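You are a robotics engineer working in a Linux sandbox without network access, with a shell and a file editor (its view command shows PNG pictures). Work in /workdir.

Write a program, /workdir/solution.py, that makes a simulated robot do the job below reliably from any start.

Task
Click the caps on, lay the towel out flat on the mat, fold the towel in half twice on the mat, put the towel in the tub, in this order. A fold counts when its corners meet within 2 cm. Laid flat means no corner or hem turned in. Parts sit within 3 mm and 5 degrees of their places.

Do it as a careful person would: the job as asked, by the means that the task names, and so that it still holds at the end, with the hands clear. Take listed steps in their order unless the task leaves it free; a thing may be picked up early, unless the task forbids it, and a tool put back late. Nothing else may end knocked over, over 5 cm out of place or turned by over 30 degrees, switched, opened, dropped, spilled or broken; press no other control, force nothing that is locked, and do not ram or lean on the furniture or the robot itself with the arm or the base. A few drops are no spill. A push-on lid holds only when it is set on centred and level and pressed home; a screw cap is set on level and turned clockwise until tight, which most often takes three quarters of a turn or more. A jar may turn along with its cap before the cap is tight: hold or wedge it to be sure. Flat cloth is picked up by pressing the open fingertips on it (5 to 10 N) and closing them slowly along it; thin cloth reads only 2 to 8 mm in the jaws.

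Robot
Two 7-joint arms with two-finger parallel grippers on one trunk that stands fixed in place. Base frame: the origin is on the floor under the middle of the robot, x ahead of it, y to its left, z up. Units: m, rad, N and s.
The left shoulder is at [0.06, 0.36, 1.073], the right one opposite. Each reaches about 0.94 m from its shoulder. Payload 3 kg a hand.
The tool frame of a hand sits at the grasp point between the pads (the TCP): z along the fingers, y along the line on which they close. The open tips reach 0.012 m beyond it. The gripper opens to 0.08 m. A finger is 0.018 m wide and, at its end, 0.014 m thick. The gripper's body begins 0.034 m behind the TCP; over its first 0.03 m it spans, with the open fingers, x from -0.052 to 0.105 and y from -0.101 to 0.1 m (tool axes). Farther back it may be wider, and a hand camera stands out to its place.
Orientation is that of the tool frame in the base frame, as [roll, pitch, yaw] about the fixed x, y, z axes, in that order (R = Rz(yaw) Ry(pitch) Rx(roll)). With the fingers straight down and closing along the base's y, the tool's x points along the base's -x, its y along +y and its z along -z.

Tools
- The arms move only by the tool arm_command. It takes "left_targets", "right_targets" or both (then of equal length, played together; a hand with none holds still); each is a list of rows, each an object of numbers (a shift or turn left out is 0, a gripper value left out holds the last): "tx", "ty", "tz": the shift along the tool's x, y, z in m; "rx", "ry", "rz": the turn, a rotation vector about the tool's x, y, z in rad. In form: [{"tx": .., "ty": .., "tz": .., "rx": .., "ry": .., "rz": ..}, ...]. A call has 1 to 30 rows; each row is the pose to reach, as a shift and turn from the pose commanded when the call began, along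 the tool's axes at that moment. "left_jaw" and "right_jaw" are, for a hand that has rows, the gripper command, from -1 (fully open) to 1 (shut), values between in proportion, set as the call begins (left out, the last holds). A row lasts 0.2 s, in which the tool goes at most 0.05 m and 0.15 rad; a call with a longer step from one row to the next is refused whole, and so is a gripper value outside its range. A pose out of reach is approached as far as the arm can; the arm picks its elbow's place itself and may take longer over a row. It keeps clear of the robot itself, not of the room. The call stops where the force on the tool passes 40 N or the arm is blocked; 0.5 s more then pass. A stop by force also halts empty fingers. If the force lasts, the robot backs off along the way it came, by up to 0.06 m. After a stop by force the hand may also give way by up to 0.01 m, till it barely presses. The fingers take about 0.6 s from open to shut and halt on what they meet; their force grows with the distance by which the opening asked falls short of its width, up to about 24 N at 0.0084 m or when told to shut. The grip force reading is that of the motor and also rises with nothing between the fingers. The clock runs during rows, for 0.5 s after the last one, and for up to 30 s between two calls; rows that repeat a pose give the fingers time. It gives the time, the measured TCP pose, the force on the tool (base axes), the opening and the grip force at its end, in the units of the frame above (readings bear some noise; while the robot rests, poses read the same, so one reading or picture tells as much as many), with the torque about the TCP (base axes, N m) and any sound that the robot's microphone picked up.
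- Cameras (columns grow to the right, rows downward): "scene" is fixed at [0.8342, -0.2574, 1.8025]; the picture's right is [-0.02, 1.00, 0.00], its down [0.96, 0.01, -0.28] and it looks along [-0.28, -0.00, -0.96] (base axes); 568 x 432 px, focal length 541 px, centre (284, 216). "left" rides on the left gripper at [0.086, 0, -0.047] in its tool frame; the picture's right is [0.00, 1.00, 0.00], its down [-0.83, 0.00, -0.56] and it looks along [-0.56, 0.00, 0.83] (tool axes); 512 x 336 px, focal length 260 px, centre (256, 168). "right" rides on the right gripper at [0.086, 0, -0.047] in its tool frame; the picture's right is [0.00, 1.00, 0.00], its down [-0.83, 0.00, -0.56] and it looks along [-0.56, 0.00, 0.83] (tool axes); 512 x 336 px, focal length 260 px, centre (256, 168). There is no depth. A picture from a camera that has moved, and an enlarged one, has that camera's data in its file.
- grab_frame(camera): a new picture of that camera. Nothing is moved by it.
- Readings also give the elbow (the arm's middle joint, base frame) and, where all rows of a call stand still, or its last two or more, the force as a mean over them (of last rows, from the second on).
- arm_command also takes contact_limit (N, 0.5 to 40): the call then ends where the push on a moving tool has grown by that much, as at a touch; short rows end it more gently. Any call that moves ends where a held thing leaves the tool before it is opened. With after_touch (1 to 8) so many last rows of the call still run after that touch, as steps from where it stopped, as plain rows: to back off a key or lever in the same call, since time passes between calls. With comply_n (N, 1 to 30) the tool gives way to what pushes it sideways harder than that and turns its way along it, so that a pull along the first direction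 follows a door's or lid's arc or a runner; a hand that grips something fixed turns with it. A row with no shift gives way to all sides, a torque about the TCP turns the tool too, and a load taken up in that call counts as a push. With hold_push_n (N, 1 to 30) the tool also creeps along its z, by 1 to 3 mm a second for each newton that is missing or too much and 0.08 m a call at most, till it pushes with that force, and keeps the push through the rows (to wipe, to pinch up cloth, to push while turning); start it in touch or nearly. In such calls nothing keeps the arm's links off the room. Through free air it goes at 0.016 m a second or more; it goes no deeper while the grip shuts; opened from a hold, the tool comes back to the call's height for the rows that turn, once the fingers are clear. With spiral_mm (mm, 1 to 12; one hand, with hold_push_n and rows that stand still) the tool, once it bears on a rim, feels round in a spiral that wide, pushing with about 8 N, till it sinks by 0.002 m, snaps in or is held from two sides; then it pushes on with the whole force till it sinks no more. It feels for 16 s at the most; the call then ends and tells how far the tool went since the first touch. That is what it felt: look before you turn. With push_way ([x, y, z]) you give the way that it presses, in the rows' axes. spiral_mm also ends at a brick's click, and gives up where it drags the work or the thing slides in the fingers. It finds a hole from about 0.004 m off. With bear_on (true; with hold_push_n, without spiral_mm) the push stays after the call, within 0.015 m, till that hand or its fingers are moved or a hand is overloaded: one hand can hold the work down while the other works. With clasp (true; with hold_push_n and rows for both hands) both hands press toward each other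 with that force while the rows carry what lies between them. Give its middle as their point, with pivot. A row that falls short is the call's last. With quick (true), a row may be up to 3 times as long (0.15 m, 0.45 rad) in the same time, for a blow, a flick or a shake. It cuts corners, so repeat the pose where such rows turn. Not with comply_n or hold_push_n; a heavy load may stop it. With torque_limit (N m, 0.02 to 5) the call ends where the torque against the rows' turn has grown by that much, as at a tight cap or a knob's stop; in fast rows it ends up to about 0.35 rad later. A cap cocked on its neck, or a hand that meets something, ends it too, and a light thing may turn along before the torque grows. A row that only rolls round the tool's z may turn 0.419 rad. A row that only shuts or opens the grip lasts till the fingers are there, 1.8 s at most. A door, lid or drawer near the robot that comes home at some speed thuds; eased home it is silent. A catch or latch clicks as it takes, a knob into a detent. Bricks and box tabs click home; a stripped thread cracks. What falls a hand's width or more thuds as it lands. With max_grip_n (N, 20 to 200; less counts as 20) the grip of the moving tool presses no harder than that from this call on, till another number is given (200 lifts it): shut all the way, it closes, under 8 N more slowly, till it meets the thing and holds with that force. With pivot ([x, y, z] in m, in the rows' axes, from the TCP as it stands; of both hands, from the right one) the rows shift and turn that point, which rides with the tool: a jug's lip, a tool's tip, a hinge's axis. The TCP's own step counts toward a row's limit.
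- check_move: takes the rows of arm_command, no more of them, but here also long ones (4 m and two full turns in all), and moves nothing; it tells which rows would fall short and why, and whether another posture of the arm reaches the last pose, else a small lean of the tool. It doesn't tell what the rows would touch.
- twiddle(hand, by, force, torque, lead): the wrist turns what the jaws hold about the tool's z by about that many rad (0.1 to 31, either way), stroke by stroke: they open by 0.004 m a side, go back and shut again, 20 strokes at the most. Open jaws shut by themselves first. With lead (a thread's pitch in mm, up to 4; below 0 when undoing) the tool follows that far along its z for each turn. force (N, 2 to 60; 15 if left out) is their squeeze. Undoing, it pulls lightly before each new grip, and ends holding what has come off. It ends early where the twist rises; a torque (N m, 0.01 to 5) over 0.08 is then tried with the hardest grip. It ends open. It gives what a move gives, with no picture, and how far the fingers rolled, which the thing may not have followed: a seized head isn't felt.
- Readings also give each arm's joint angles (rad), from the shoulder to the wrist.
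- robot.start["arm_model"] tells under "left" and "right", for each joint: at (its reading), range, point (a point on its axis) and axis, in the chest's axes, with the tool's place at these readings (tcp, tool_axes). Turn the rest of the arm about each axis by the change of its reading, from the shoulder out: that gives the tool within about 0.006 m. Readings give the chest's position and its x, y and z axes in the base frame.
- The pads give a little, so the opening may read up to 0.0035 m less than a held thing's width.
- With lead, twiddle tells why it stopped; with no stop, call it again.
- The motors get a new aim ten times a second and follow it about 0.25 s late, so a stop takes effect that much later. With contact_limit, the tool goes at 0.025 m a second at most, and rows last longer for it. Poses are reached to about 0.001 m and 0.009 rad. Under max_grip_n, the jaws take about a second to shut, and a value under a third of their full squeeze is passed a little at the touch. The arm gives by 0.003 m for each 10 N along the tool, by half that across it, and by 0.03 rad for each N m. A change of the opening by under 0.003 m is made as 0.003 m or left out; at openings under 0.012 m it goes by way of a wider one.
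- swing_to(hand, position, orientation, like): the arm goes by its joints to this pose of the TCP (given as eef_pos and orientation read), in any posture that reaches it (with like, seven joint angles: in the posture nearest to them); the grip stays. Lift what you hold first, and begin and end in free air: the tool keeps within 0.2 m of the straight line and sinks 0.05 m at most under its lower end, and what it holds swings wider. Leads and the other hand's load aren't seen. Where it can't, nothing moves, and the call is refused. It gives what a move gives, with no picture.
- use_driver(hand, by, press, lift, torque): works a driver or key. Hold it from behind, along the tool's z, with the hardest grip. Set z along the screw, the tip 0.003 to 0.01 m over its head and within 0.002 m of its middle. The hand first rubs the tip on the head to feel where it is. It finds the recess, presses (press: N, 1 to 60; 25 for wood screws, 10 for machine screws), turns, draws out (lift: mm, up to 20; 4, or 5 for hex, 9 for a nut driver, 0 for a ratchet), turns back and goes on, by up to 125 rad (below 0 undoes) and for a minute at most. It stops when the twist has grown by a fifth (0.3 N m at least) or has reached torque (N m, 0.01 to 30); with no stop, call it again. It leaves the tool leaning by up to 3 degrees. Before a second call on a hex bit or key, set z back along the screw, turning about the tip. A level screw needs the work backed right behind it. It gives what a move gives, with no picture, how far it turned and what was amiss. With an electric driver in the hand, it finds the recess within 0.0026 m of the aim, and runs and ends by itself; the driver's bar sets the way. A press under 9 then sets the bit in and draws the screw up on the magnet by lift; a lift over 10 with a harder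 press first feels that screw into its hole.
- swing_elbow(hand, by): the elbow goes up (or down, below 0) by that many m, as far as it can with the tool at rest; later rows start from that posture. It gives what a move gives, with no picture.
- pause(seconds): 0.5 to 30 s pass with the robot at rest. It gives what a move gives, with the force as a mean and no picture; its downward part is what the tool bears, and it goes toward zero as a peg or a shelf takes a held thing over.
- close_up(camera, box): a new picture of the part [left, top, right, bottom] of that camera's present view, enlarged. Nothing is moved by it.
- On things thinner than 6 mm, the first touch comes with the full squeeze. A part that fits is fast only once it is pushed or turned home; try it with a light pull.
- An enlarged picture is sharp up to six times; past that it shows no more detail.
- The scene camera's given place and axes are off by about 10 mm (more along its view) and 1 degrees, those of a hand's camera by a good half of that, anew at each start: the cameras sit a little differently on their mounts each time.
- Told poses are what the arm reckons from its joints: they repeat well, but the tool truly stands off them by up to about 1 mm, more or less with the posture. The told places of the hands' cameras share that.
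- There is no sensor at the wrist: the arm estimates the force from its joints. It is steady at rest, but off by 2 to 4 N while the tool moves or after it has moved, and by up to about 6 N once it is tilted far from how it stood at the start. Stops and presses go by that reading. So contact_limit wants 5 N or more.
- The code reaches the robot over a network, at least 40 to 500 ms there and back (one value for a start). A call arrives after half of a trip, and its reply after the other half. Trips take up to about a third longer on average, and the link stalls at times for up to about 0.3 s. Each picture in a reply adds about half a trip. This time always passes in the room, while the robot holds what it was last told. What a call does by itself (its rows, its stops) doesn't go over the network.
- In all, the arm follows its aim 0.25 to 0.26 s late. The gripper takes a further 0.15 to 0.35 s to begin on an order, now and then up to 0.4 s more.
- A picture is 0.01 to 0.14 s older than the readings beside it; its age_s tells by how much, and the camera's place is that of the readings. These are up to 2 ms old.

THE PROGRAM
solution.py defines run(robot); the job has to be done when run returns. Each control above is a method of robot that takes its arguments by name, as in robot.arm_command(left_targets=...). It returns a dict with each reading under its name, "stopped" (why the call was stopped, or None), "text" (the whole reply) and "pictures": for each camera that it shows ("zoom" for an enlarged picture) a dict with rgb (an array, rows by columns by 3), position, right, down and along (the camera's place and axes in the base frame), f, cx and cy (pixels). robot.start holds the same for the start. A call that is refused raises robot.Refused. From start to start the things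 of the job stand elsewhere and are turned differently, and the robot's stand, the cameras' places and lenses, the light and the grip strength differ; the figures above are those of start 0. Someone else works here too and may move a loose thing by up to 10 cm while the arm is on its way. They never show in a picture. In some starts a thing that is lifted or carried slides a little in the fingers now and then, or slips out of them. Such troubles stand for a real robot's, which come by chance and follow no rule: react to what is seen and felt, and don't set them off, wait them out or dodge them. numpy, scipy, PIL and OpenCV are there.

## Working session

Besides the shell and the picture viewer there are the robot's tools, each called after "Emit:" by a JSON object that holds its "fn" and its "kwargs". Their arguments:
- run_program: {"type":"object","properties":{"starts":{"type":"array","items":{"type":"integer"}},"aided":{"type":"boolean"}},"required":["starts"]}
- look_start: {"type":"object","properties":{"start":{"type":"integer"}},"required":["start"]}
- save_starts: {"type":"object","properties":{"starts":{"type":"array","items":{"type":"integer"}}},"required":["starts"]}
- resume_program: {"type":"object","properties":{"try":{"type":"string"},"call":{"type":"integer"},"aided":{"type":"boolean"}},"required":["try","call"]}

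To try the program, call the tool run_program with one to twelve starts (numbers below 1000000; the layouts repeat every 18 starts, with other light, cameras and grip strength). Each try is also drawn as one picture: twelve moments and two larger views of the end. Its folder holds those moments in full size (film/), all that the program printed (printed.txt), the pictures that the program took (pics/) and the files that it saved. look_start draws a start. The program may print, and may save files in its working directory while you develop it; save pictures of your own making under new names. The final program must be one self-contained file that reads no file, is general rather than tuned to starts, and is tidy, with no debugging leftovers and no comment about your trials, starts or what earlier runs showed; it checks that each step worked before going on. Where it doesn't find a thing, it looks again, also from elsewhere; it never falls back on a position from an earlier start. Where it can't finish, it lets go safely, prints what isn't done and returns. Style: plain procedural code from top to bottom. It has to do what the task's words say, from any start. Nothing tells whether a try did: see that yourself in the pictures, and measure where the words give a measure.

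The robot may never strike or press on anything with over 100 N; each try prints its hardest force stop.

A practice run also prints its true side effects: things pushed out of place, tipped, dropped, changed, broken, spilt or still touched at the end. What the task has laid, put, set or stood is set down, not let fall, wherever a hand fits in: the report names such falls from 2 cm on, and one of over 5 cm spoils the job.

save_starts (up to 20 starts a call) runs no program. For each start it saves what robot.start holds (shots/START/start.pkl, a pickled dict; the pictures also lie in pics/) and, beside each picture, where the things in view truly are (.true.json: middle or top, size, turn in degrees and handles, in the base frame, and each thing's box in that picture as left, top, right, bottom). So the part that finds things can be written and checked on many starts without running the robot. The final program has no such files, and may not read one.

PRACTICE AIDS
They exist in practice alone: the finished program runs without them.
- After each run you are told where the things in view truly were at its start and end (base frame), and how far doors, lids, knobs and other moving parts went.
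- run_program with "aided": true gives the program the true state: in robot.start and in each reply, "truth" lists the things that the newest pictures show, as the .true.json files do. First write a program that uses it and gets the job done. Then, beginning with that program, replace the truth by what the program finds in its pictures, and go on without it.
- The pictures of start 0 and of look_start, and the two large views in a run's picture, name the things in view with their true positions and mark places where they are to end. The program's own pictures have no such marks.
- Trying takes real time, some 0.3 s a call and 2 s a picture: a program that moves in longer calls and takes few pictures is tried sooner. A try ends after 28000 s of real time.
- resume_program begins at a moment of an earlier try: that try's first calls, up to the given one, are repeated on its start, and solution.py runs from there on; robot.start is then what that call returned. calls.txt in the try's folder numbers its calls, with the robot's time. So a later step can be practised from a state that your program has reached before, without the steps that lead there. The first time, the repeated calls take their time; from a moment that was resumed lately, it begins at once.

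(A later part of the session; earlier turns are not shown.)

```bash
cd /workdir; cat src/c_cloth.py; cat src/d_fold.py
```

```text
# ---------------------------------------------------------------- seeing the towel

CELL = 0.001
TUB = np.array([[-0.1, 0.1, -0.1, -0.094, 0.79], [-0.1, 0.1, 0.094, 0.1, 0.79],
                [-0.1, -0.094, -0.1, 0.1, 0.79], [0.094, 0.1, -0.1, 0.1, 0.79]])


def red(view):
    """Where a picture shows the red of the towel."""
    r, g, b = channels(view)
    return (r - g > 0.28 * r + 4) & (g - b < 0.3 * (r - b) + 4)


def unhidden(view):
    """The pixels of a picture taken just now that no arm hides."""
    free = np.ones(view.rgb.shape[:2], np.uint8)
    for side in SIDES:
        centres, radii = arm_balls(side, joints_of(side)[None], opening(side))
        own = slice(-6, None) if side == view.camera else slice(None)
        for centre, radius in zip(centres[0, own], radii[own]):
            depth = (centre - view.eye) @ view.axes[:, 2]
            if depth > radius + 0.01:
                size = view.f * (radius * 1.3 + (0.003 if side == view.camera else 0.012)) / depth
                cv2.circle(free, np.int32(project(view, centre)), int(size), 0, -1)
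    return free


def bench_map(view, mask, z=MAT_TOP + 0.002):
    """A mask laid onto the bench: 1 where it holds, -1 where it does not, 0 where the bench is not seen."""
    plane = from_above(view, np.float32(mask * 2.0 - 1) * unhidden(view), W.mat + [-0.3, -0.3], (0.56, 0.86), z, CELL)
    return np.sign(plane)


def towel_in(maps):
    """The towel's outline (anticlockwise) in maps of the bench, and whether all of it was seen."""
    cloth = np.uint8((np.max(maps, 0) > 0) & (np.min(maps, 0) >= 0))
    cloth[522:, :220] = 0       # the filter bell is red as well
    found = contours_of(cv2.morphologyEx(cloth, cv2.MORPH_OPEN, np.ones((3, 3))), 3000)
    if not found:
        return None, False
    unseen = cv2.dilate(np.uint8(~np.any(maps, 0)), np.ones((7, 7)))
    ring = np.vstack([found[0], found[0][:1]])[:, ::-1] * CELL
    way = np.r_[0, np.cumsum(np.linalg.norm(np.diff(ring, axis=0), axis=1))]
    ring = np.stack([np.interp(np.arange(0, way[-1], CELL), way, column) for column in ring.T], 1)
    if cv2.contourArea(np.float32(ring), True) < 0:
        ring = ring[::-1]
    return W.mat + [-0.3, -0.3] + ring, not unseen[found[0][:, 1], found[0][:, 0]].any()


def corners_of(outline):
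    """The points of an outline, each with its way inward and how much it is like a flat corner (0 to 1)."""
    count = len(outline)
    ahead, behind = (np.roll(outline, way * 22, 0) - outline for way in (-1, 1))
    angles = np.arctan2(ahead[:, 0] * behind[:, 1] - ahead[:, 1] * behind[:, 0], (ahead * behind).sum(1)) % (2 * np.pi)
    corners = []
    for i in np.argsort(angles)[:np.sum(angles < 2.72)]:
        if all(abs(wrap(i - corner.index, count)) > 24 for corner in corners):
            (p, a, first), (q, b, second) = (line_through(outline[(i + way * np.arange(8, 55)) % count]) for way in (1, -1))
            blunt = np.hypot((outline[i] - p) @ left_of(a), (outline[i] - q) @ left_of(b))
            flaws = np.array([a @ b / 0.2, max(first, second) / 0.0028, blunt / 0.007])
            square = np.exp(-flaws @ flaws)
            inward = unit(a + b) if square > 0.2 else unit(ahead[i] + behind[i])
            corners.append(SimpleNamespace(index=i, xy=outline[i], inward=inward, angle=angles[i], square=square))
    return corners


def line_through(points):
    """The middle and the direction of a run of points, and how far they stray from that line."""
    middle = points.mean(0)
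    along = np.linalg.svd(points - middle, full_matrices=False)[2][0]
    return middle, along * np.sign(along @ (points[-1] - points[0])), abs((points - middle) @ left_of(along)).max()


def frame_of(outline):
    """The four points where the straight sides of a roughly oblong outline would meet, anticlockwise."""
    box = cv2.boxPoints(cv2.minAreaRect(np.float32(outline))).astype(float)
    box = box[np.argsort([heading(point - box.mean(0)) for point in box])]
    for reach in (0.02, 0.005):
        lines = []
        for a, b in zip(box, np.roll(box, -1, 0)):
            part = (outline - a) @ (b - a) / ((b - a) @ (b - a))
            near = (abs(part - 0.5) < 0.36) & (abs((outline - a) @ left_of(unit(b - a))) < reach)
            lines.append(line_through(outline[near] if near.sum() > 20 else np.array([a, b]))[:2])
        box = np.array([p + a * ((q - p) @ left_of(b)) / (a @ left_of(b)) for (p, a), (q, b) in zip(lines[-1:] + lines, lines)])
    return box


def area_of(outline):
    return cv2.contourArea(np.float32(outline))


def towel_view(side):
    """A new picture of a hand's camera, and its map of the towel."""
    view = look(side)
    W.view = view
    return bench_map(view, red(view))


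def see_towel():
    """Look at the towel from two places or more, beginning where it was left; returns its outline."""
    maps = []
    for turn in range(8):
        side = "left" if W.towel[1] > W.mat[1] + 0.25 else "right"
        aim = np.clip(W.towel + [0.02, 0.08 * (-1) ** turn], W.mat - [0.2, 0.15], W.mat + [0.15, 0.36])
        park(OTHER[side])
        travel(side, looking(side, aim, 0.0, 0.40 + 0.02 * (turn // 2), 0.3), 0.08)
        maps.append(towel_view(side))
        outline, whole = towel_in(maps)
        if outline is None:
            W.towel, maps = W.mat + [(0.1, 0.35), (0.0, 0.0), (-0.1, 0.3)][turn % 3], []
            continue
        W.towel = (outline.min(0) + outline.max(0)) / 2
        if len(maps) > (1 if whole else 3):
            return outline
    raise Unfinished("the towel was not found")


# ---------------------------------------------------------------- handling cloth

TOWEL_SIDE = 0.29
TOUCH = MAT_TOP + TIP + 0.0015  # height of the TCP with the fingertips on one layer of cloth
BITE = 0.017                    # how far from a corner's tip the fingers take it


def in_yaw_range(side, xy, yaw):
    """The same turn of the hand, as the angle that the wrist can make at a place."""
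    middle = heading(xy - SHOULDER[side][:2]) + 0.78 * INWARD[side]
    return middle + wrap(yaw - middle)


def low_poses(side, xy, closing, turns, gap):
    """Poses with the fingertips on the cloth that close about along a direction, the best first."""
    poses, costs = [], []
    for turn, half, lean in itertools.product(turns, (0.5, -0.5), (0.0, 0.2, -0.2, 0.4, -0.4, -0.6, -0.8)):
        yaw = in_yaw_range(side, xy, heading(closing) + turn + half * np.pi)
        poses.append(pose_at(xy - 0.004 * lean * toward(yaw), TOUCH + 0.005 * abs(lean), yaw, lean * toward(yaw)))
        costs.append(0.012 * abs(turn) + 0.005 * abs(lean) + 0.001 * abs(yaw))
    space = room(side, np.array(poses), gap)
    best = []
    for i in np.argsort(costs - np.minimum(space, 0.006)):
        if space[i] > 0.001 and all(abs(poses[i][3] - pose[3]) > 0.1 for pose in best):
            best.append(poses[i])
    return best


def grips_at(side, corner, bite=BITE):
    """Ways to pinch a corner, the best first: a sharp one across its tip, any from its tip inward."""
    xy, grips = corner.xy + bite * corner.inward, []
    if corner.angle < 1.95:
        gap = min(0.08, 2 * (bite + 0.009) * np.tan(max(corner.angle, 1.4) / 2) + 0.01)
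        grips += [SimpleNamespace(pose=pose, gap=gap, across=True, corner=corner)
                  for pose in low_poses(side, xy, left_of(corner.inward), (0.0, 0.2, -0.2, 0.4, -0.4), gap)]
    if not grips or corner.square < 0.2:
        grips += [SimpleNamespace(pose=pose, gap=2 * bite + 0.012, across=False, corner=corner)
                  for pose in low_poses(side, xy, corner.inward, (0.0, 0.35, -0.35, 0.7, -0.7), 2 * bite + 0.012)]
    return grips


def holds_cloth(side):
    return 0.0012 < opening(side) < 0.011


def touch_down(poses, force):
    """Lower the fingertips until they bear on what lies at poses ({side: pose}), and press with about that force."""
    for side, pose in poses.items():
        for limit in (5, 8):
            move({side: raised(pose, -0.008)}, step=0.003, contact_limit=limit)
            if pose_of(side)[2] < pose[2] + 0.0025:
                break
    move({side: raised(pose_of(side), -0.0003 * force) for side in poses})


def pinch(side, grip, tuck=0.0):
    """Press the open fingertips down at a corner and close them; tells whether they hold cloth."""
    corner = grip.corner
    travel(side, grip.pose, grip.gap, 0.86, tuck, 0.05)
    for deeper in (0.0, 0.004, 0.008):
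        outline, _ = towel_in([towel_view(side)])
        if outline is None or np.linalg.norm(outline - corner.xy, axis=1).min() > 0.03:
            return False
        shifts = [seen.xy - corner.xy for seen in corners_of(outline) if seen.inward @ corner.inward > 0.7]
        shift = min([shift for shift in shifts if np.linalg.norm(shift) < 0.025] or [np.zeros(2)], key=np.linalg.norm)
        aims = grip.pose + np.outer([1.0, 0.6, 0.3, 0.0], [*(shift + deeper * corner.inward), 0, 0, 0, 0])
        aim = aims[np.argmax(room(side, aims, grip.gap, tuck=tuck) > -0.002)]
        move({side: raised(aim, 0.012)}, gaps={side: grip.gap + 2.5 * deeper})
        if grip.across and deeper < 0.008:
            touch_down({side: aim}, -W.hover / 0.0003); z0 = pose_of(side)[2]
            stand([side], 3, 0.0, max_grip_n=20)
        else:
            touch_down({side: aim}, 6)
            stand([side], 3, 0.0, hold_push_n=7, push_way=(-measured(side)[1][2]).tolist(), max_grip_n=20)
        show('pinch %s %s %d lean%.1f' % ('X' if grip.across else 'R', (shift * 1000).round(), deeper * 1000, np.linalg.norm(aim[4:])), side)
        if opening(side) > 0.004:
            stand([side], 3, 0.0)
        if holds_cloth(side):
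            grip.pose = aim
            move({side: raised(aim, 0.006)})
            return True
        move({side: raised(grip.pose, 0.05)}, gaps={side: grip.gap})
    return False


def let_go(*sides):
    stand(sides, 2, 0.04)
    move({side: raised(pose_of(side), 0.04) for side in sides}, step=0.03)


def press_flat(poses):
    """Press with shut fingertips on what lies at poses ({side: pose}) below the hands."""
    move({side: raised(pose, 0.035) for side, pose in poses.items()}, gaps={side: 0.0 for side in poses}, rest=2)
    move({side: raised(pose, 0.008) for side, pose in poses.items()}, step=0.01)
    touch_down(poses, 5)
    move({side: raised(pose, 0.05) for side, pose in poses.items()})


def carry(ways, **options):
    """Move hands that hold the towel; if that fails, put down what they still hold. Tells whether it worked."""
    stopped = move(ways, **options)
    if not stopped and all(map(holds_cloth, ways)):
        return True
    say('CARRY FAILED', stopped)
    for z in (None, 0.79):
        move({side: within_reach(side, pose_at(W.mat + [-0.05, 0.03 - 0.11 * INWARD[side]], z or max(pose_of(side)[2], 0.86),
                                               pose_of(side)[3])) for side in ways})
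    let_go(*ways)
    return False


def laying(first, last, length):
    """Points (xy, z, part of the way) on which a hand draws cloth that hangs by a length out on the bench."""
    return [(first + (1 - left ** 2) * (last - first), TOUCH + 0.003 + left * length, 1 - left)
            for left in (1.0, 0.7, 0.4, 0.15, 0.0)]


# ---------------------------------------------------------------- spreading the towel

def lane():
    """How far to the left of the mat's middle the towel has room beside the manifold."""
    middle, yaw, _ = W.things["manifold"]
    edge = middle[1] + 0.075 * abs(np.sin(yaw)) + 0.02 * abs(np.cos(yaw))
    return float(np.clip(edge + 0.008 + TOWEL_SIDE / 2 - W.mat[1], 0.0, 0.033))


def one_hand_way(side, grip, first, last):
    """From a grip up till the towel hangs over `first` (to the fifth pose), and down onto the bench toward `last`."""
    pose, turn = grip.pose, wrap(heading(last - first) - heading(-grip.corner.inward))
    yaw = in_yaw_range(side, last, pose[3] + turn)
    steps = [(pose[:2] + 0.03 * unit(W.towel - pose[:2]), 0.82, pose[3]), (W.towel, 1.0, (pose[3] + yaw) / 2),
             (W.towel, 1.16, yaw), (first, 1.16, yaw)] + [(xy, z, yaw) for xy, z, _ in laying(first, last, 0.38)]
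    return [pose] + [within_reach(side, pose_at(*step)) for step in steps]


def hang_by_one(corners):
    """Hang the towel from the first of some corners that can be had, and draw it out on the bench."""
    lines = W.mat + [((-0.14, -0.09), (0.12, 0.27)), ((-0.12, -0.02), (0.13, 0.33)), ((-0.02, -0.03), (0.12, 0.38)),
                     ((0.12, 0.28), (-0.14, -0.07))]
    for corner, side in itertools.product(corners, SIDES):
        for line, grip in itertools.product(lines, grips_at(side, corner)[:3]):
            way = one_hand_way(side, grip, *line)
            park(OTHER[side])
            if way_room({side: way}, {side: posture(side, grip.pose)[0][0]}) > 0.001:
                snap('one', W.view, None, [corner.xy])
                if pinch(side, grip) and carry({side: way[1:5]}, rest=3) and carry({side: way[5:]}, step=0.035):
                    let_go(side)
                    W.towel = line.mean(0)
                return
    raise Unfinished("no part of the towel is within reach")


def two_hand_ways(grips, span, style):
    """From two grips up till the towel hangs between the hands (to the fifth pose), and down onto the mat."""
    left, right = (grips[side].pose[:2] for side in SIDES)
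    angle, middle, ways = wrap(heading(left - right) - np.pi / 2), (left + right) / 2, {}
    first, last = (W.mat + [x, lane()] for x in style.x)
    for side, grip in grips.items():
        out, squared = -INWARD[side], grip.pose[3] - angle
        hanging = squared + wrap(np.pi / 2 - squared, np.pi)
        steps = [(middle, 0.81, 0.0, 0), *((middle + part * (W.mat + [0.0, lane()] - middle), z, part, 1)
                                           for part, z in ((0.33, 0.95), (0.67, 1.06), (1.0, 1.07)))]
        poses = [pose_at(xy + out * (np.linalg.norm(left - right) / 2 - 0.01) * toward(np.pi / 2 + angle * (1 - part)), z,
                         grip.pose[3] + part * (hanging - grip.pose[3]), (0, -out * style.lean * leaning))
                 for xy, z, part, leaning in steps]
        poses += [pose_at(xy + [0, out * span / 2], z, hanging + part * style.back * (squared - hanging),
                          (0, -out * style.lean * (1 - part)))
                  for xy, z, part in [(first, 1.06, 0.0)] + laying(first, last, style.length)]
        ways[side] = [grip.pose] + [within_reach(side, pose) for pose in poses]
    return ways


def lay_styles(pair):
    """Ways to draw the hanging towel onto the mat, the best first; the same face up leaves the tips as they were."""
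    away = [(-0.2, 0.12), (-0.17, 0.13)] if pair.by_hem else [(-0.21, 0.11), (-0.17, 0.12)]
    back = [(0.16, -0.15), (0.13, -0.16)]
    return [SimpleNamespace(x=x, lean=lean, back=(x in away) == pair.trails_near, length=0.265 if pair.by_hem else 0.285)
            for x in (away + back if pair.trails_near else back + away) for lean in (0.0, 0.45)]


def stretch():
    """Draw the hands apart until the cloth between them is taut; returns their distance."""
    here = {side: pose_of(side) for side in SIDES}
    line = here["left"][:2] - here["right"][:2]
    more = (0.39 - np.linalg.norm(line)) * unit(line)
    move({side: here[side] - [*(INWARD[side] * more / 2), 0, 0, 0, 0] for side in SIDES}, step=0.004, contact_limit=5)
    return np.linalg.norm(pose_of("left")[:3] - pose_of("right")[:3])


def pairs_of(outline, corners):
    """Pairs of corners (for the left and the right hand) from which the towel may fall open, the best first."""
    pairs = []
    for a, b in itertools.permutations(corners, 2):
        span, angle = np.linalg.norm(a.xy - b.xy), abs(wrap(heading(a.xy - b.xy) - np.pi / 2))
        if span < 0.19 or angle > 2.0:
            continue
        off = (outline - b.xy) @ left_of(unit(a.xy - b.xy))
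        bulge = min(off.max(), -off.min())
        by_hem = abs(span - TOWEL_SIDE + 0.015) < 0.03 and bulge < 0.02
        fresh = np.clip(np.linalg.norm((a.xy + b.xy) / 2 - W.held), 0.05, 0.25)
        merit = (min(span, 0.3) - 3 * max(span - 0.31, 0) - 3 * bulge - 0.02 * angle + fresh - 0.2
                 + (0.15 if by_hem else 0.05) * (a.square + b.square) - 0.04 * (max(a.angle, 1.7) + max(b.angle, 1.7) - 3.4))
        pairs.append(SimpleNamespace(corners={"left": a, "right": b}, span=span, by_hem=by_hem, merit=merit,
                                     trails_near=off.mean() > 0))
    return sorted((pair for pair in pairs if pair.merit > 0.1), key=lambda pair: -pair.merit)


def plan_two_hands(options, styles, ways_of):
    """One of each hand's grips, the right elbow's tuck and the first style for which the arms have room, or None."""
    choices = []
    for choice, tuck in itertools.product(sorted(itertools.product(*(range(len(options[side])) for side in SIDES)), key=sum),
                                          (0.0, 0.12)):
        grips = {side: options[side][i] for side, i in zip(SIDES, choice)}
        starts = {side: posture(side, grips[side].pose, tuck * (side == "right"))[0][0] for side in SIDES}
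        if room_between(starts)[0] > 0.015:
            choices.append((grips, tuck, starts))
        if len(choices) == 6:
            break
    for style, (grips, tuck, starts) in itertools.product(styles, choices):
        if way_room(ways_of(grips, style), starts) > 0.001:
            return grips, tuck, style
    return None


def take_both(grips, tuck):
    park("right")
    if pinch("left", grips["left"]) and pinch("right", grips["right"], tuck):
        return True
    let_go(*SIDES)
    return False


def hang_by_two(pair, grips, tuck, style):
    """Hang the towel from two corners, stretch it and draw it down onto the mat."""
    if not take_both(grips, tuck):
        return
    W.towel = W.mat
    if not carry({side: way[1:5] for side, way in two_hand_ways(grips, pair.span, style).items()}):
        return
    span = stretch() - 0.006
    look('scene'); own('hang %.3f' % span)
    starts, options = {side: joints_of(side) for side in SIDES}, []
    for style in [style] + lay_styles(pair):
        ways = {side: [pose_of(side)] + way[5:] for side, way in two_hand_ways(grips, span, style).items()}
        options.append((min(way_room(ways, starts), 0.001), ways))
        if options[-1][0] == 0.001:
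            break
    space, ways = max(options, key=lambda option: option[0])
    say('lay', space, style)
    if carry({side: way[1] for side, way in ways.items()}, rest=3) and carry({side: way[2:] for side, way in ways.items()}, step=0.03):
        W.held = np.mean([way[-1][:2] for way in ways.values()], 0)
        let_go(*SIDES)
        if pair.by_hem:
            for side in SIDES: peek('laid_' + side, side, ways[side][-1][:2], 0.04)
            press_flat({side: raised(way[-1], -0.003) for side, way in ways.items()})
            for side in SIDES: peek('pressed_' + side, side, ways[side][-1][:2], 0.04)


def spread_towel():
    """Lay the towel out flat on the mat; returns its corners."""
    W.held, best, stalled = np.zeros(2), 0.0, 0
    for _ in range(W.rounds):
        outline = see_towel()
        corners, frame, cover = corners_of(outline), frame_of(outline), area_of(outline) / TOWEL_SIDE ** 2
        sides = np.linalg.norm(frame - np.roll(frame, 1, 0), axis=1)
        lacking = np.linalg.norm(outline - frame[:, None], axis=-1).min(1)
        say('SEEN %.3f' % cover, sides.round(3), lacking.round(3), brief(corners)); own()
        if cover > 0.95 and abs(sides - TOWEL_SIDE).max() < 0.014 and lacking.max() < 0.025:
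            snap('flat', W.view, outline, frame)
            return frame
        stalled, best = 0 if cover > best + 0.03 else stalled + 1, max(best, cover)
        pairs = pairs_of(outline, corners) if np.linalg.norm(outline.max(0) - outline.min(0)) > 0.33 and stalled < 3 else []
        for pair in pairs[:4]:
            plan = plan_two_hands({side: grips_at(side, pair.corners[side]) for side in SIDES}, lay_styles(pair), lambda grips, style: two_hand_ways(grips, pair.span - 0.025, style))
            say('pair %.3f %.3f' % (pair.merit, pair.span), pair.by_hem, plan and plan[1:])
            if plan:
                snap('two', W.view, outline, [c.xy for c in pair.corners.values()])
                hang_by_two(pair, *plan)
                break
        else:
            hang_by_one(sorted(corners, key=lambda corner: -corner.square - 3 * np.linalg.norm(corner.xy - W.towel)))
            W.held, best, stalled = np.zeros(2), 0.0, 0
    outline = see_towel(); snap('last', W.view, outline)
    raise Unfinished("the towel does not lie flat")


# ---------------------------------------------------------------- folding

def mirrored(xy, a, b):
    """A point's image in the fold that takes point a onto point b."""
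    across = unit(b - a)
    return xy + 2 * (((a + b) / 2 - xy) @ across) * across


def named(frame):
    """The corners of an oblong as near right, far right, far left, near left."""
    frame = np.roll(frame, -np.argmin(frame.sum(1)), 0)
    return [SimpleNamespace(xy=xy, inward=unit(unit(before - xy) + unit(after - xy)), angle=np.pi / 2, square=1.0)
            for before, xy, after in zip(np.roll(frame, 1, 0), frame, np.roll(frame, -1, 0))]


def fold_way(side, pose, goal, turn, height, lean=(0.0, 0.0)):
    """From a grip over an arch to a point, turning the hand on the way."""
    steps = [(0.1, 0.45), (0.3, 0.85), (0.5, 1.0), (0.7, 0.85), (0.9, 0.45), (1.0, 0.0)]
    return [pose] + [within_reach(side, pose_at(pose[:2] + part * (goal - pose[:2]), TOUCH + 0.006 + rise * height,
                                                pose[3] + part * turn, pose[4:] + part * (lean - pose[4:])))
                     for part, rise in steps]
```

```bash
cd /workdir; cat dev/dev.py; cat dev/mk.sh; cat dev/z3.py
```

```text
# ---------------------------------------------------------------- development only
import time, json, pickle, os
np.set_printoptions(precision=4, suppress=True, linewidth=200)
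class Log:
    def __init__(self, robot):
        self.r = robot; self.start = robot.start; self.Refused = robot.Refused; self.n = 0
        self.put('start', {}, robot.start)
    def put(self, name, kw, r):
        with open('log.jsonl', 'a') as f:
            f.write(json.dumps({'n': self.n, 'call': name, 'kw': kw, 'r': {k: v for k, v in r.items() if k not in ('pictures', 'text')}}, default=lambda o: np.asarray(o).tolist()) + '\n')
        if name == 'swing_to' and abs(np.array(r[kw['hand'] + '_joint angles']) - kw['like']).max() > 0.1: say('POSTURE', np.round(kw['like'], 2), np.round(r[kw['hand'] + '_joint angles'], 2))
        odd = [f'{k}: {v}' for k, v in r.items() if 'reach' in k or 'short' in k]
        if name != 'check_move' and ((r.get('stopped') and 'contact_limit' not in kw) or odd): say('ODD', (r.get('stopped') or '')[11:75], str(odd)[:90] if odd else '')
    def __getattr__(self, name):
        def f(**kw):
            r = getattr(self.r, name)(**kw); self.n += 1; self.put(name, kw, r); return r
        return f
def tidy(x):
    if isinstance(x, SimpleNamespace): return '<' + ' '.join(f'{k}={tidy(v)}' for k, v in vars(x).items()) + '>'
    if isinstance(x, (tuple, list)): return '(' + ','.join(str(tidy(v)) for v in x) + ')'
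    if isinstance(x, (bool, np.bool_)): return 'TF'[not x]
    if isinstance(x, (float, np.floating)): return '%.4g' % x
    if isinstance(x, np.ndarray): return np.round(x, 3)
    return x
def guarded(job):
    import traceback
    try: job()
    except Unfinished as e: say('UNFINISHED', e)
    except Exception: say('CRASH', traceback.format_exc()[-900:])
    keep()
def say(*a):
    with open('notes.txt', 'a') as f:
        print('[%d %.0fs]' % (getattr(getattr(W, 'robot', None), 'n', 0), getattr(W, 'now', {}).get('t', 0)), *[tidy(x) for x in a], file=f)
def thing(name):
    return [t for t in W.now.get('truth', []) if t['name'] == name]
def show(tag, side):
    say(tag, side[0], 'z%.1f' % ((pose_of(side)[2] - 0.752) * 1000), 'F%.1f' % W.now[side + '_contact_force'][2], 'gap%.1f' % (1000 * opening(side)), 'STOP' if W.now.get('stopped') else '')
def own(tag=''):
    t = thing('towel')
    say('true', tag, ' '.join('(%d,%d,%d)' % tuple(c) for c in np.round((np.array(t[0]['own_corners']) - [*W.mat, TABLE]) * 1000)) + ' open %s' % t[0]['lies_open'] if t else None)
def which():
    L = {0: 0.663, 1: 0.4811, 2: 0.4093, 3: 0.4069, 4: 0.5888, 5: 0.5664, 6: 0.5196, 7: 0.4851, 8: 0.4822, 9: 0.4817, 10: 0.5131, 11: 0.4842, 12: 0.6504, 13: 0.6041, 14: 0.4091, 15: 0.5896, 16: 0.6065, 17: 0.6792}
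    return min(L, key=lambda s: abs(L[s] - W.robot.start['left_eef_pos'][0]))
def keep():
    pickle.dump({k: v for k, v in vars(W).items() if k not in ('robot', 'now', 'view')}, open('state.pkl', 'wb'))
def quick_begin(robot, s=None):
    begin(Log(robot))
    s = which() if s is None else s
    f = f'/workdir/cache/{s}.pkl'
    if os.path.exists(f): vars(W).update(pickle.load(open(f, 'rb')))
    else:
        find_mat(); keep(); say('calibrated')
def last():
    return {k: v for k, v in W.last.items() if k != 'pictures'}
NPIC = [0]
def snap(tag, view, outline=None, marks=()):
    "top view with marks; x runs up, y runs left as the robot sees it"
    im = from_above(view, view.rgb, W.mat + [-0.3, -0.3], (0.56, 0.86), MAT_TOP + 0.002, CELL).copy()
    px = lambda p: tuple(int(v) for v in ((np.asarray(p)[:2] - W.mat + 0.3) / CELL)[::-1])
    if outline is not None:
        for p in outline[::4]: cv2.circle(im, px(p), 0, (255, 255, 255), -1)
    for p in marks: cv2.circle(im, px(p), 4, (255, 255, 0), 1)
    im = im[::-1, ::-1].copy()
    t = thing('towel')
    for k, c in enumerate(t[0]['own_corners'] if t else []):
        q = np.array(px(c)); q = (im.shape[1] - 1 - int(q[0]), im.shape[0] - 1 - int(q[1]))
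        cv2.circle(im, q, 2, (0, 255, 255), -1); cv2.putText(im, '%d:%d' % (k, round((c[2] - MAT_TOP) * 1000)), (q[0] + 4, q[1] - 4), 0, 0.45, (0, 255, 255), 1)
    NPIC[0] += 1
    cv2.imwrite('s%02d_%s.jpg' % (NPIC[0], tag), im[..., ::-1])
def brief(corners):
    return ' '.join('(%d,%d:%d)' % (*((c.xy - W.mat) * 1000), c.square * 100) for c in corners)
def resume_begin(robot, run):
    s = int(run.split('start')[1]) % 18
    log = Log(robot); now = dict(robot.start)
    first = json.loads(open(f'/workdir/runs/{run}/log.jsonl').readline())['r']
    log.start = pickle.load(open(f'/workdir/shots/{s}/start.pkl', 'rb'))
    begin(log); W.now.update({k: v for k, v in now.items()})
    vars(W).update(pickle.load(open(f'/workdir/runs/{run}/state.pkl', 'rb')))
def peek(tag, side, xy, half=0.05, z=0.745):
    "enlarged picture round a point"
    v = close_look(side, [[xy[0] + a, xy[1] + b, z] for a in (-half, half) for b in (-half, half)], 2)
    NPIC[0] += 1
    cv2.imwrite('s%02d_%s.jpg' % (NPIC[0], tag), v.rgb[..., ::-1])
    return v
def true_corners():
    return np.array(thing('towel')[0]['own_corners'])
def variant():
    for k in range(20):
        try: os.mkdir(f'/workdir/dev/lock{k}'); return k
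        except FileExistsError: pass
def replay(run, numbers):
    L = [json.loads(l) for l in open(f'/workdir/runs/{run}/log.jsonl')]
    for n in numbers:
        if L[n]['call'] not in ('grab_frame', 'close_up'): call(L[n]['call'], **L[n]['kw'])
def true_things():
    T = [t for c in ('scene', 'left', 'right') for t in json.load(open(f'/workdir/shots/{which()}/pics/000_{c}.true.json'))['things']]
    m = [t for t in T if t['name'] == 'glue manifold'][0]
    W.things['manifold'] = (np.array(m['centre'][:2]), np.radians(m['yaw']), MANIFOLD)
    W.things['tub'] = (W.mat + [-0.1, 0.325], 0.0, TUB)
def tcorner(k):
    C = true_corners()[:, :2]
    return C[k], unit(C[k - 2] - C[k])
def tstate(tag, k):
    if not thing('towel'): return say(tag, 'unseen')
    C = true_corners()
    say(tag, 'k%d' % k, 'sides %d %d diag %d z %d' % tuple(1000 * v for v in (*(np.linalg.norm(C[k, :2] - C[(k + j) % 4, :2]) for j in (1, 3, 2)), C[k, 2] - MAT_TOP)), ((C[k, :2] - W.mat) * 1000).round())
#!/bin/bash
cd /workdir; rm -rf dev/lock*; cat src/[a-y]_*.py dev/dev.py "$@" > solution.py; python3 -m py_compile solution.py; date
def meet(tag):
    if not thing('towel'): return say(tag, 'unseen')
    C = true_corners(); own(tag)
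    say('   dist', [int(1000 * np.linalg.norm(C[i] - C[j])) for i, j in itertools.combinations(range(4), 2)])
def side_view(tag, side, xy, yaw=0.0, d=0.25, half=0.12):
    travel(side, looking(side, xy, yaw, d, 0.7), 0.08); peek(tag, side, xy, half)
def jaws(sides, gap, **o):
    for _ in range(3):
        if not stand(sides, 2, gap, **o)['stopped']: break
def shift(sides, by, **o):
    move({s: pose_of(s) + [*by, 0, 0, 0] for s in sides}, **o)
def fold1(frame, near=0.02, gap=0.052, inset=0.010):
    nr, fr, fl, nl = (c.xy for c in named(frame))
    corner = {'left': nl, 'right': nr}; along = {'left': unit(fl - nl), 'right': unit(fr - nr)}
    options = {s: [SimpleNamespace(pose=p) for p in low_poses(s, corner[s] + (near + gap / 2) * along[s] + INWARD[s] * inset * left_of(along[s]), along[s], (0.0,), gap)] for s in SIDES}
    L = 0.29 - near - gap; y0 = lane(); hem = -0.09
    def at(g, s, x, z, span, y=y0):
        yaw = g.pose[3] + wrap(np.pi / 2 - g.pose[3], np.pi)
        return pose_at(W.mat + [x, y - INWARD[s] * span / 2], g.pose[2] + z, yaw, g.pose[4:])
    def ways_of(grips, style, span=0.265):
        steps = [(-0.07, 0.07), (-0.02, 0.17), (hem - 0.02, L + 0.03), (hem - 0.02, L + 0.005), (hem + 0.06, L - 0.025), (hem + 0.12, L - 0.08), (hem + 0.155, L - 0.125), (hem + 0.07, 0.035)]
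        return {s: [g.pose] + [at(g, s, x, z, span) for x, z in steps] for s, g in grips.items()}
    grips, tuck, style = plan_two_hands(options, [0], ways_of)
    say('plan', [g.pose for g in grips.values()], tuck)
    park('right')
    for s in SIDES: travel(s, grips[s].pose, gap, 0.84, tuck * (s == 'right'), 0.02)
    touch_down({s: g.pose for s, g in grips.items()}, 10)
    for s in SIDES: show('down', s)
    jaws(SIDES, 0.0, max_grip_n=20)
    for s in SIDES: show('pinched', s); peek('pinched', s, grips[s].pose[:2], 0.06)
    if not all(opening(s) > 0.001 for s in SIDES): raise Unfinished('no hold')
    span = np.linalg.norm(pose_of('left')[:2] - pose_of('right')[:2]); say('span', span)
    ways = ways_of(grips, style, span)
    move({s: w[1:4] for s, w in ways.items()}, step=0.03, rest=3)
    peek('up', 'right', W.mat, 0.3); meet('up')
    move({s: w[4:8] for s, w in ways.items()}, step=0.02, rest=1)
    for s in SIDES: peek('half', s, W.mat, 0.3)
    meet('half'); C = true_corners(); free = C[np.argsort(C[:, 2])[:2], :2] - W.mat; free = free[np.argsort(-free[:, 1])]
    X = dict(zip(SIDES, free[:, 0] + near + gap + 0.002)); Y = free[:, 1].mean()
    move({s: [at(grips[s], s, X[s] + 0.03, 0.065, span, Y), at(grips[s], s, X[s] + 0.005, 0.035, span, Y), at(grips[s], s, X[s] + 0.02, 0.008, span, Y)] for s in SIDES}, step=0.015)
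    touch_down({s: at(grips[s], s, X[s] + 0.02, 0.002, span, Y) for s in SIDES}, 5)
    for s in SIDES: show('landed', s)
    peek('landed', 'right', W.mat, 0.3); meet('landed')
    shift(SIDES, [-0.02, 0, 0], step=0.008); jaws(SIDES, 0.027); shift(SIDES, [-0.0125, 0, 0], step=0.008); jaws(SIDES, gap + 0.006); shift(SIDES, [-0.0135, 0, 0], step=0.008)
    for s in SIDES: show('slid', s)
    shift(SIDES, [0, 0, 0.05])
    for s in SIDES: peek('off', s, pose_of(s)[:2], 0.08)
    W.towel = W.mat; outline = see_towel(); snap('fold1', W.view, outline); meet('fold1')
    return frame_of(outline)
def job():
    W.towel = W.mat
    outline = see_towel(); frame = frame_of(outline); meet('flat')
    frame = fold1(frame); keep()
    side_view('fold1', 'right', W.towel, 0.3, 0.35, 0.16)
def run(robot):
    resume_begin(robot, '022_start0')
    guarded(job)
```

```bash
cd /workdir; cat src/b_caps.py; cat dev/y4.py; cat dev/notes.sh; cat dev/mont.py; cat runs/029_start0/notes.txt; ls runs/029_start0
```

```text
# ---------------------------------------------------------------- finding caps and ports

CAP_RADIUS = 0.010
CAP_HEIGHT = 0.017
PORT_TOP = 0.7875
CAP_HOLD = 0.757                # height of the TCP at a cap on the table
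CAP_SEATED = 0.7925             # and with that cap home on its port
LEANS = (0.0, 0.2, -0.2, 0.35, -0.35, 0.5)
PORT_PLACES = 0.038 * np.array([-1.5, -0.5, 0.5, 1.5])
MANIFOLD = np.array([[-0.075, 0.075, -0.02, 0.02, 0.77],
                     *([place - 0.01, place + 0.01, -0.01, 0.01, 0.793] for place in PORT_PLACES)])


def yellow(view):
    """Where a picture shows the yellow of the caps or the brass of the ports."""
    r, g, b = channels(view)
    return (np.minimum(r, g) - b > 0.22 * np.maximum(r, g) + 4) & (g > 0.68 * r) & (g < 1.1 * r)


def disc_mean(image, radius, inner=0.0):
    """The mean of an image over a disc or ring (in cells) round each point."""
    span = np.arange(-int(radius), int(radius) + 1)
    distance = np.hypot(*np.meshgrid(span, span))
    kernel = np.float32((distance <= radius) & (distance >= inner))
    return cv2.filter2D(np.float32(image), -1, kernel / kernel.sum(), borderType=cv2.BORDER_CONSTANT)


def cylinder_mask(view, xy, low, high, radius):
    """The pixels that an upright cylinder covers."""
    rim = xy + radius * toward(np.linspace(0, 2 * np.pi, 16, endpoint=False)).T
    pixels = project(view, np.vstack([np.c_[rim, [z] * 16] for z in (low, high)]))
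    mask = np.zeros(view.rgb.shape[:2], np.uint8)
    return cv2.fillConvexPoly(mask, cv2.convexHull(np.int32(np.clip(pixels, -1e4, 1e4) * 8)), 1, shift=3) > 0


def find_bore(view, near, within=0.004):
    """The middle of an open port's dark bore near a point, or None."""
    cell, half = 0.00025, within + 0.008
    corner = near - half
    r, g, _ = channels(view)
    light = from_above(view, r + g, corner, (2 * half,) * 2, PORT_TOP, cell)
    core, rim = disc_mean(light, 0.002 / cell), disc_mean(light, 0.0062 / cell, 0.0046 / cell)
    offsets = np.stack(np.indices(light.shape), -1) * cell - half
    darkness = np.where(np.linalg.norm(offsets, axis=-1) < within, core / (rim + 1), 9)
    best = np.unravel_index(darkness.argmin(), light.shape)
    if darkness[best] > 0.6 or core[best] == 0:
        return None
    middle = offsets[best]
    for _ in range(3):
        inside = np.linalg.norm(offsets - middle, axis=-1) < 0.0046
        middle = offsets[inside & (light < 0.7 * core[best] + 0.3 * rim[best])].mean(0)
    return near + middle


def row_of_ports(spots):
    """The places of four evenly spaced ports that lie nearest to four spots."""
    return np.mean(spots, 0) + np.outer(PORT_PLACES, unit(PORT_PLACES @ spots))


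def find_ports(view):
    """Find the manifold as an evenly spaced row of four yellow spots; tells which ports are open."""
    cell, corner = 0.001, W.mat + [-0.3, -0.42]
    spots = from_above(view, np.float32(yellow(view)), corner, (0.56, 0.5), PORT_TOP - 0.008, cell)
    score = cv2.GaussianBlur(disc_mean(spots, 9) - disc_mean(spots, 20, 14), (0, 0), 2)
    peaks = corner + cell * np.argwhere((score == cv2.dilate(score, np.ones((21, 21)))) & (score > 0.15))
    best, least = None, 0.006
    for a, b in itertools.combinations(peaks, 2):
        spots = peaks[np.linalg.norm(row_of_ports([a, a, b, b])[:, None] - peaks, axis=-1).argmin(1)]
        misfit = np.linalg.norm(row_of_ports(spots) - spots, axis=1).max()
        if "manifold" in W.things:
            misfit += min(0.002, 0.1 * np.linalg.norm(spots.mean(0) - W.things["manifold"][0])) - 0.002
        if misfit < least:
            best, least = spots, misfit
    if best is None:
        return None
    bores = [find_bore(view, spot, 0.005) for spot in best]
    places = np.array([spot if bore is None else bore for spot, bore in zip(best, bores)])
    is_open = np.array([bore is not None for bore in bores])
    along = unit(PORT_PLACES @ places)
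    middle = np.average(places - np.outer(PORT_PLACES, along), 0, 1 + 4 * is_open)
    W.things["manifold"] = (middle, heading(along), MANIFOLD)
    return is_open


def ports_now():
    middle, yaw, _ = W.things["manifold"]
    return middle + np.outer(PORT_PLACES, toward(yaw))


def find_caps(view, middle, reach, cell):
    """The loose caps within reach of a point: where a cap's foot and its top would both be yellow."""
    mask = yellow(view)
    for port in ports_now():
        mask &= ~cylinder_mask(view, port, 0.768, 0.793, 0.0115)
    if has_cap():
        tcp = measured("right")[0]
        mask &= ~cylinder_mask(view, tcp[:2], tcp[2] - 0.02, tcp[2] + 0.005, 0.018)
    corner, score = middle - reach - 0.014, 0.0
    for z in (TABLE + 0.001, TABLE + CAP_HEIGHT - 0.002):
        plane = from_above(view, np.float32(mask), corner, (2 * reach + 0.028,) * 2, z, cell)
        score += disc_mean(plane, 0.0095 / cell) - 0.2 * disc_mean(plane, 0.013 / cell, 0.011 / cell)
    places = corner + cell * np.stack(np.indices(score.shape), -1)
    offsets = places - W.mat
    score[(abs(places - middle).max(-1) > reach) | (offsets[..., 0] > 0.2)
          | ((offsets[..., 0] > 0.135) & (abs(offsets[..., 1] + 0.27) < 0.06))] = 0
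    caps = []
    while score.max() > 1.4:
        near = np.linalg.norm(places - places[np.unravel_index(score.argmax(), score.shape)], axis=-1)
        caps.append(places[(near < 0.004) & (score > score.max() - 0.03)].mean(0))
        score[near < 0.017] = 0
    return caps


# ---------------------------------------------------------------- capping

def survey():
    """Look over the right part of the bench; returns the open ports and the loose caps."""
    caps, is_open = [], None
    for offset, yaw, distance, slant in (((-0.03, -0.24), 0.0, 0.34, 0.2), ((-0.03, -0.26), -1.4, 0.33, 0.4),
                                         ((0.0, -0.12), 0.3, 0.4, 0.4)):
        travel("right", looking("right", W.mat + offset, yaw, distance, slant))
        view = look("right")
        if find_ports(view) is None:
            continue
        seen = find_ports(close_look("right", np.c_[ports_now(), [PORT_TOP] * 4], 20))
        is_open = is_open if seen is None else seen
        caps += [xy for xy in find_caps(view, W.mat + [-0.05, -0.12], 0.3, 0.001)
                 if all(np.linalg.norm(xy - cap) > 0.012 for cap in caps)]
        if is_open is not None and len(caps) + has_cap() == is_open.sum():
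            break
    if is_open is None:
        raise Unfinished("the manifold was not found")
    return list(ports_now()[is_open]), caps


def has_cap():
    return 0.015 < opening("right") < 0.023


def holding(hold, above=0.0):
    """The pose of the right hand for a hold on a cap: it leans about its closing line."""
    return pose_at(hold.xy - hold.shy * toward(hold.yaw), hold.z + 0.006 * abs(hold.lean) + above,
                   hold.yaw, hold.lean * toward(hold.yaw))


def holds_at(xy, z, others, shy=0.0):
    """For each lean, the roomiest hold on a cap among others; `shy` keeps the pads back from its middle."""
    post = np.array([[-0.008, 0.008, -0.008, 0.008, TABLE + CAP_HEIGHT if z < 0.77 else 0.793]])
    things = [(other, 0.0, post) for other in others if np.linalg.norm(other - xy) > 0.01]
    if z < 0.77:
        things.append(W.things["manifold"])
    best = []
    for lean in LEANS:
        options = []
        for tuck in (0.0, 0.1, 0.2):
            holds = [SimpleNamespace(xy=xy, z=z, shy=shy, lean=lean, yaw=yaw, tuck=tuck)
                     for yaw in np.arange(-2.9, 3.0, 0.125)]
            for hold, space in zip(holds, room("right", [holding(hold) for hold in holds], 0.034, things, tuck)):
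                hold.merit = min(space, 0.012) - 0.0005 * abs(hold.yaw) - 0.004 * abs(lean) - 0.007 * tuck
            options += holds
        best.append(max(options, key=lambda hold: hold.merit))
    return best


def go_over(hold, above, gap=None):
    travel("right", holding(hold), gap, 0.825, hold.tuck, above)


def take_cap(hold):
    """Look at a cap from close by and grip it; tells whether it is in the fingers."""
    go_over(hold, 0.06, 0.034)
    seen = find_caps(close_look("right", [[*hold.xy, 0.75]], 70), hold.xy, 0.005, 0.00025)
    say('seen', [xy - hold.xy for xy in seen])
    if not seen or abs(seen[0] - hold.xy).max() > 0.0045:
        return False
    hold.xy = seen[0]
    if not move({"right": [holding(hold, 0.04), holding(hold)]}, step=0.005, contact_limit=8):
        stand(["right"], gap=0.0, max_grip_n=200)
    show('took', 'right')
    move({"right": holding(hold, 0.06)}, step=0.025, gaps=None if has_cap() else {"right": 0.034})
    return has_cap()


def let_go_of_cap():
    stand(["right"], gap=0.03)
    move({"right": raised(pose_of("right"), 0.04)})


def set_cap_down(taken, caps):
    """Stand the cap that is in the fingers on a free place of the mat."""
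    spots = [W.mat + (x, y) for x in (0.0, -0.08, 0.06) for y in (-0.08, -0.03, 0.02)]
    spot = max(spots, key=lambda xy: min(0.14, *np.linalg.norm(np.array([*caps, *ports_now()]) - xy, axis=1)))
    hold = holds_at(spot, taken.z, caps)[LEANS.index(taken.lean)]
    go_over(hold, 0.02)
    move({"right": holding(hold, -0.003)}, step=0.002, contact_limit=5)
    let_go_of_cap()


def press_down(**options):
    stand(["right"], 10, hold_push_n=26, push_way=(-measured("right")[1][2]).tolist(), **options)
    show('pressed %s %d' % (options, W.snaps), 'right')


def push_cap_on(hold):
    """Find the port's bore from close by, set the held cap on it and press until it snaps."""
    go_over(hold, 0.033)
    bore = find_bore(close_look("right", [[*hold.xy, PORT_TOP]], 45), hold.xy, 0.008)
    say('bore', None if bore is None else bore - hold.xy)
    if bore is None or not has_cap():
        return
    hold.xy, snaps = bore, W.snaps
    if move({"right": [holding(hold, 0.018), holding(hold, -0.008)]}, step=0.002, contact_limit=7):
        show('touch %d' % W.snaps, 'right')
        if pose_of("right")[2] > holding(hold, 0.006)[2]:
            press_down(spiral_mm=4)
        if W.snaps == snaps and pose_of("right")[2] < holding(hold, 0.006)[2]:
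            press_down()
    if W.snaps > snaps:
        let_go_of_cap()
    else:
        move({"right": holding(hold, 0.04)}, step=0.01)


def press_caps_home():
    """Press on every cap with shut fingertips."""
    for port in ports_now():
        hold = max(holds_at(port, 0.805, ports_now()), key=lambda hold: hold.merit)
        go_over(hold, 0.02, 0.0)
        if move({"right": holding(hold, -0.007)}, step=0.002, contact_limit=7):
            press_down()
        move({"right": holding(hold, 0.025)})


def cap_the_ports():
    taken = None
    park("left")
    for _ in range(16):
        ports, caps = survey()
        say('survey', len(ports), np.array(caps).round(3).tolist(), W.snaps, has_cap())
        if has_cap():
            set_cap_down(taken, caps)
            continue
        if not ports or not caps:
            break
        sets = holds_at(min(ports, key=lambda xy: xy[1]), CAP_SEATED, ports_now())
        enough = min(0.003, max(hold.merit for hold in sets) - 0.002)
        pairs = [pair for cap in caps for pair in zip(holds_at(cap, CAP_HOLD, caps), sets)]
        taken, seat = max(pairs, key=lambda pair: min(pair[0].merit, pair[1].merit) + 0.1 * pair[0].merit)
        hemmed_in = [cap for cap in caps if abs(cap - W.mat).max() > 0.13]
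        if not hemmed_in or (taken.merit > 0.002 and seat.merit > enough):
            say('plan', taken, seat)
            if take_cap(taken):
                push_cap_on(seat)
        else:
            taken = max((hold for cap in hemmed_in for shy in (0.0, 0.004)
                         for hold in holds_at(cap, CAP_HOLD + 0.004, caps, shy)), key=lambda hold: hold.merit)
            say('aside', taken)
            if take_cap(taken):
                set_cap_down(taken, caps)
    if ports:
        raise Unfinished(f"{len(ports)} of the ports have no cap")
    if W.snaps < len(PORT_PLACES):
        press_caps_home()
def fold_test(frame, k):
    nr, fr, fl, nl = named(frame)
    starts, ends = {'left': nl, 'right': nr}, {'left': fl, 'right': fr}
    def ways_of(grips, style, span=None):
        goals = {s: mirrored(grips[s].pose[:2], starts[s].xy, ends[s].xy) for s in SIDES}
        line = goals['left'] - goals['right']; mid = (goals['left'] + goals['right']) / 2
        span = span or np.linalg.norm(line) - 0.02
        return {s: fold_way(s, grips[s].pose, mid - INWARD[s] * span / 2 * unit(line), INWARD[s] * k * np.pi / 4, 0.10) for s in SIDES}
    plan = plan_two_hands(starts, [None], ways_of)
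    if not plan: return say('NO FOLD PLAN')
    grips, tuck, _ = plan
    if not take_both(grips, tuck): return say('NOT TAKEN')
    ways = ways_of(grips, None)
    carry({s: w[1:4] for s, w in ways.items()}, step=0.03)
    span = stretch() - 0.006; say('fold span', span, k)
    ways = ways_of(grips, None, span)
    carry({s: w[4:] for s, w in ways.items()}, step=0.025)
    for s in SIDES: peek('held_' + s, s, ends[s].xy + 0.02 * ends[s].inward, 0.045)
    own('held')
    let_go(*SIDES)
    for s in SIDES: peek('off_' + s, s, ends[s].xy + 0.02 * ends[s].inward, 0.045)
    own('off')
    last = {s: w[-1] for s, w in ways.items()}
    at = lambda s, d, z: pose_at(ends[s].xy + d * ends[s].inward, TOUCH + z, last[s][3], last[s][4:])
    move({s: at(s, 0.065, 0.04) for s in SIDES}, gaps={s: 0.0 for s in SIDES})
    move({s: [at(s, 0.065, 0.006), at(s, 0.04, 0.004), at(s, 0.012, 0.004)] for s in SIDES}, step=0.012)
    touch_down({s: at(s, 0.012, 0.001) for s in SIDES}, 5)
    move({s: at(s, 0.02, 0.05) for s in SIDES})
    for s in SIDES: peek('brushed_' + s, s, ends[s].xy + 0.02 * ends[s].inward, 0.045)
    own('brushed')
    outline = see_towel(); snap('fold1', W.view, outline, frame)
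def job(v):
    frame = spread_towel(); keep()
    fold_test(frame, (1, 0, 2)[v // 4 % 3])
def run(robot):
    v = variant()
    quick_begin(robot); true_things()
    W.towel = W.mat + [0.12, 0.33]; W.rounds = 5; W.hover = (0.0, 0.0004, 0.0008, -0.0005)[v % 4]
    say('hover', W.hover)
    guarded(lambda: job(v))
#!/bin/bash
for d in "$@"; do echo == ${d#runs/}; grep -v "POSTURE\|\] lay 0.001" $d/notes.txt | grep -v "${SKIP:-zzzz}" | grep "${ONLY:-.}" | sed 's/^\[\([0-9]*\) [0-9]*s\]/\1/; s/  */ /g; s/\b0\.\([0-9]\)/.\1/g' | cut -c1-${CUT:-125}; done
import sys, glob
from PIL import Image, ImageDraw
def mont(files,out,cols=3,scale=1.0):
    ims=[Image.open(f).convert('RGB') for f in files]
    if scale > 10:   # fit every picture into a cell this wide
        w=int(scale); h=int(scale*0.655); ims=[i.resize((int(i.width*min(w/i.width,h/i.height)),int(i.height*min(w/i.width,h/i.height))),Image.LANCZOS) for i in ims]
    else:
        w=int(max(i.width for i in ims)*scale); h=int(max(i.height for i in ims)*scale); ims=[i.resize((int(i.width*scale),int(i.height*scale)),Image.LANCZOS) for i in ims]
    rows=(len(ims)+cols-1)//cols
    M=Image.new('RGB',(w*cols,h*rows))
    for k,(i,f) in enumerate(zip(ims,files)):
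        d=ImageDraw.Draw(i); t='/'.join(f.split('/')[-3:]).replace('pics/','').replace('runs/','').replace('_start','/').replace('.jpg','')
        d.rectangle([0,0,6*len(t)+4,12],fill=(0,0,0)); d.text((2,0),t,fill=(255,255,0))
        M.paste(i,(w*(k%cols),h*(k//cols)))
    M.save(out)
if __name__=='__main__':
    cols=int(sys.argv[1]); scale=float(sys.argv[2])
    mont(sys.argv[3:],'/workdir/pics/m.png',cols,scale)
[9 188s] true flat (-151,-146,8) (125,-140,2) (122,133,16) (-165,142,2) open 0.96
[9 188s]    dist (276,390,288,273,404,287)
[9 188s] plan ([ 0.519 -0.114  0.756  1.549 -0.009 -0.4  ],[ 0.532 -0.387  0.754 -1.529  0.    -0.   ]) 0
[17 205s] down l z5.1 F4.6 gap51.3 
[17 205s] down r z3.3 F2.2 gap52.0 
[18 208s] pinched l z5.2 F2.7 gap2.4 
[19 208s] pinched r z2.8 F9.5 gap2.4 
[20 208s] span 0.2732
[22 212s] true up (-124,-149,222) (-129,-149,13) (-111,143,11) (-126,136,223) open 0.09
[22 212s]    dist (209,360,285,292,354,212)
[25 216s] true half (52,-150,70) (-85,-150,16) (-78,136,2) (48,136,69) open 0.54
[25 216s]    dist (147,321,286,286,319,142)
[29 224s] landed l z7.9 F1.8 gap2.4 
[29 224s] landed r z5.5 F5.1 gap2.4 
[30 224s] true landed (-20,-155,4) (-85,-150,16) (-78,136,2) (-13,129,4) open 0.51
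[30 224s]    dist (66,296,284,286,288,65)
[35 237s] slid l z6.7 F-0.1 gap58.5 
[35 237s] slid r z4.7 F1.3 gap57.5 
[50 255s] true fold1 (-90,-151,12) (-90,-151,9) (-86,142,2) (-34,137,4) open 0.47
[50 255s]    dist (3,293,293,293,293,52)
calls.txt
film
film.png
log.jsonl
notes.txt
pics
printed.txt
s01_pinched.jpg
s02_pinched.jpg
s03_up.jpg
s04_half.jpg
s05_half.jpg
s06_landed.jpg
s07_off.jpg
s08_off.jpg
s09_fold1.jpg
s10_fold1.jpg
solution.py
state.pkl
```

```bash
cd /workdir; python3 dev/mont.py 3 520 runs/029_start0/s0[1-9]*.jpg
```

```text
(no output)
```

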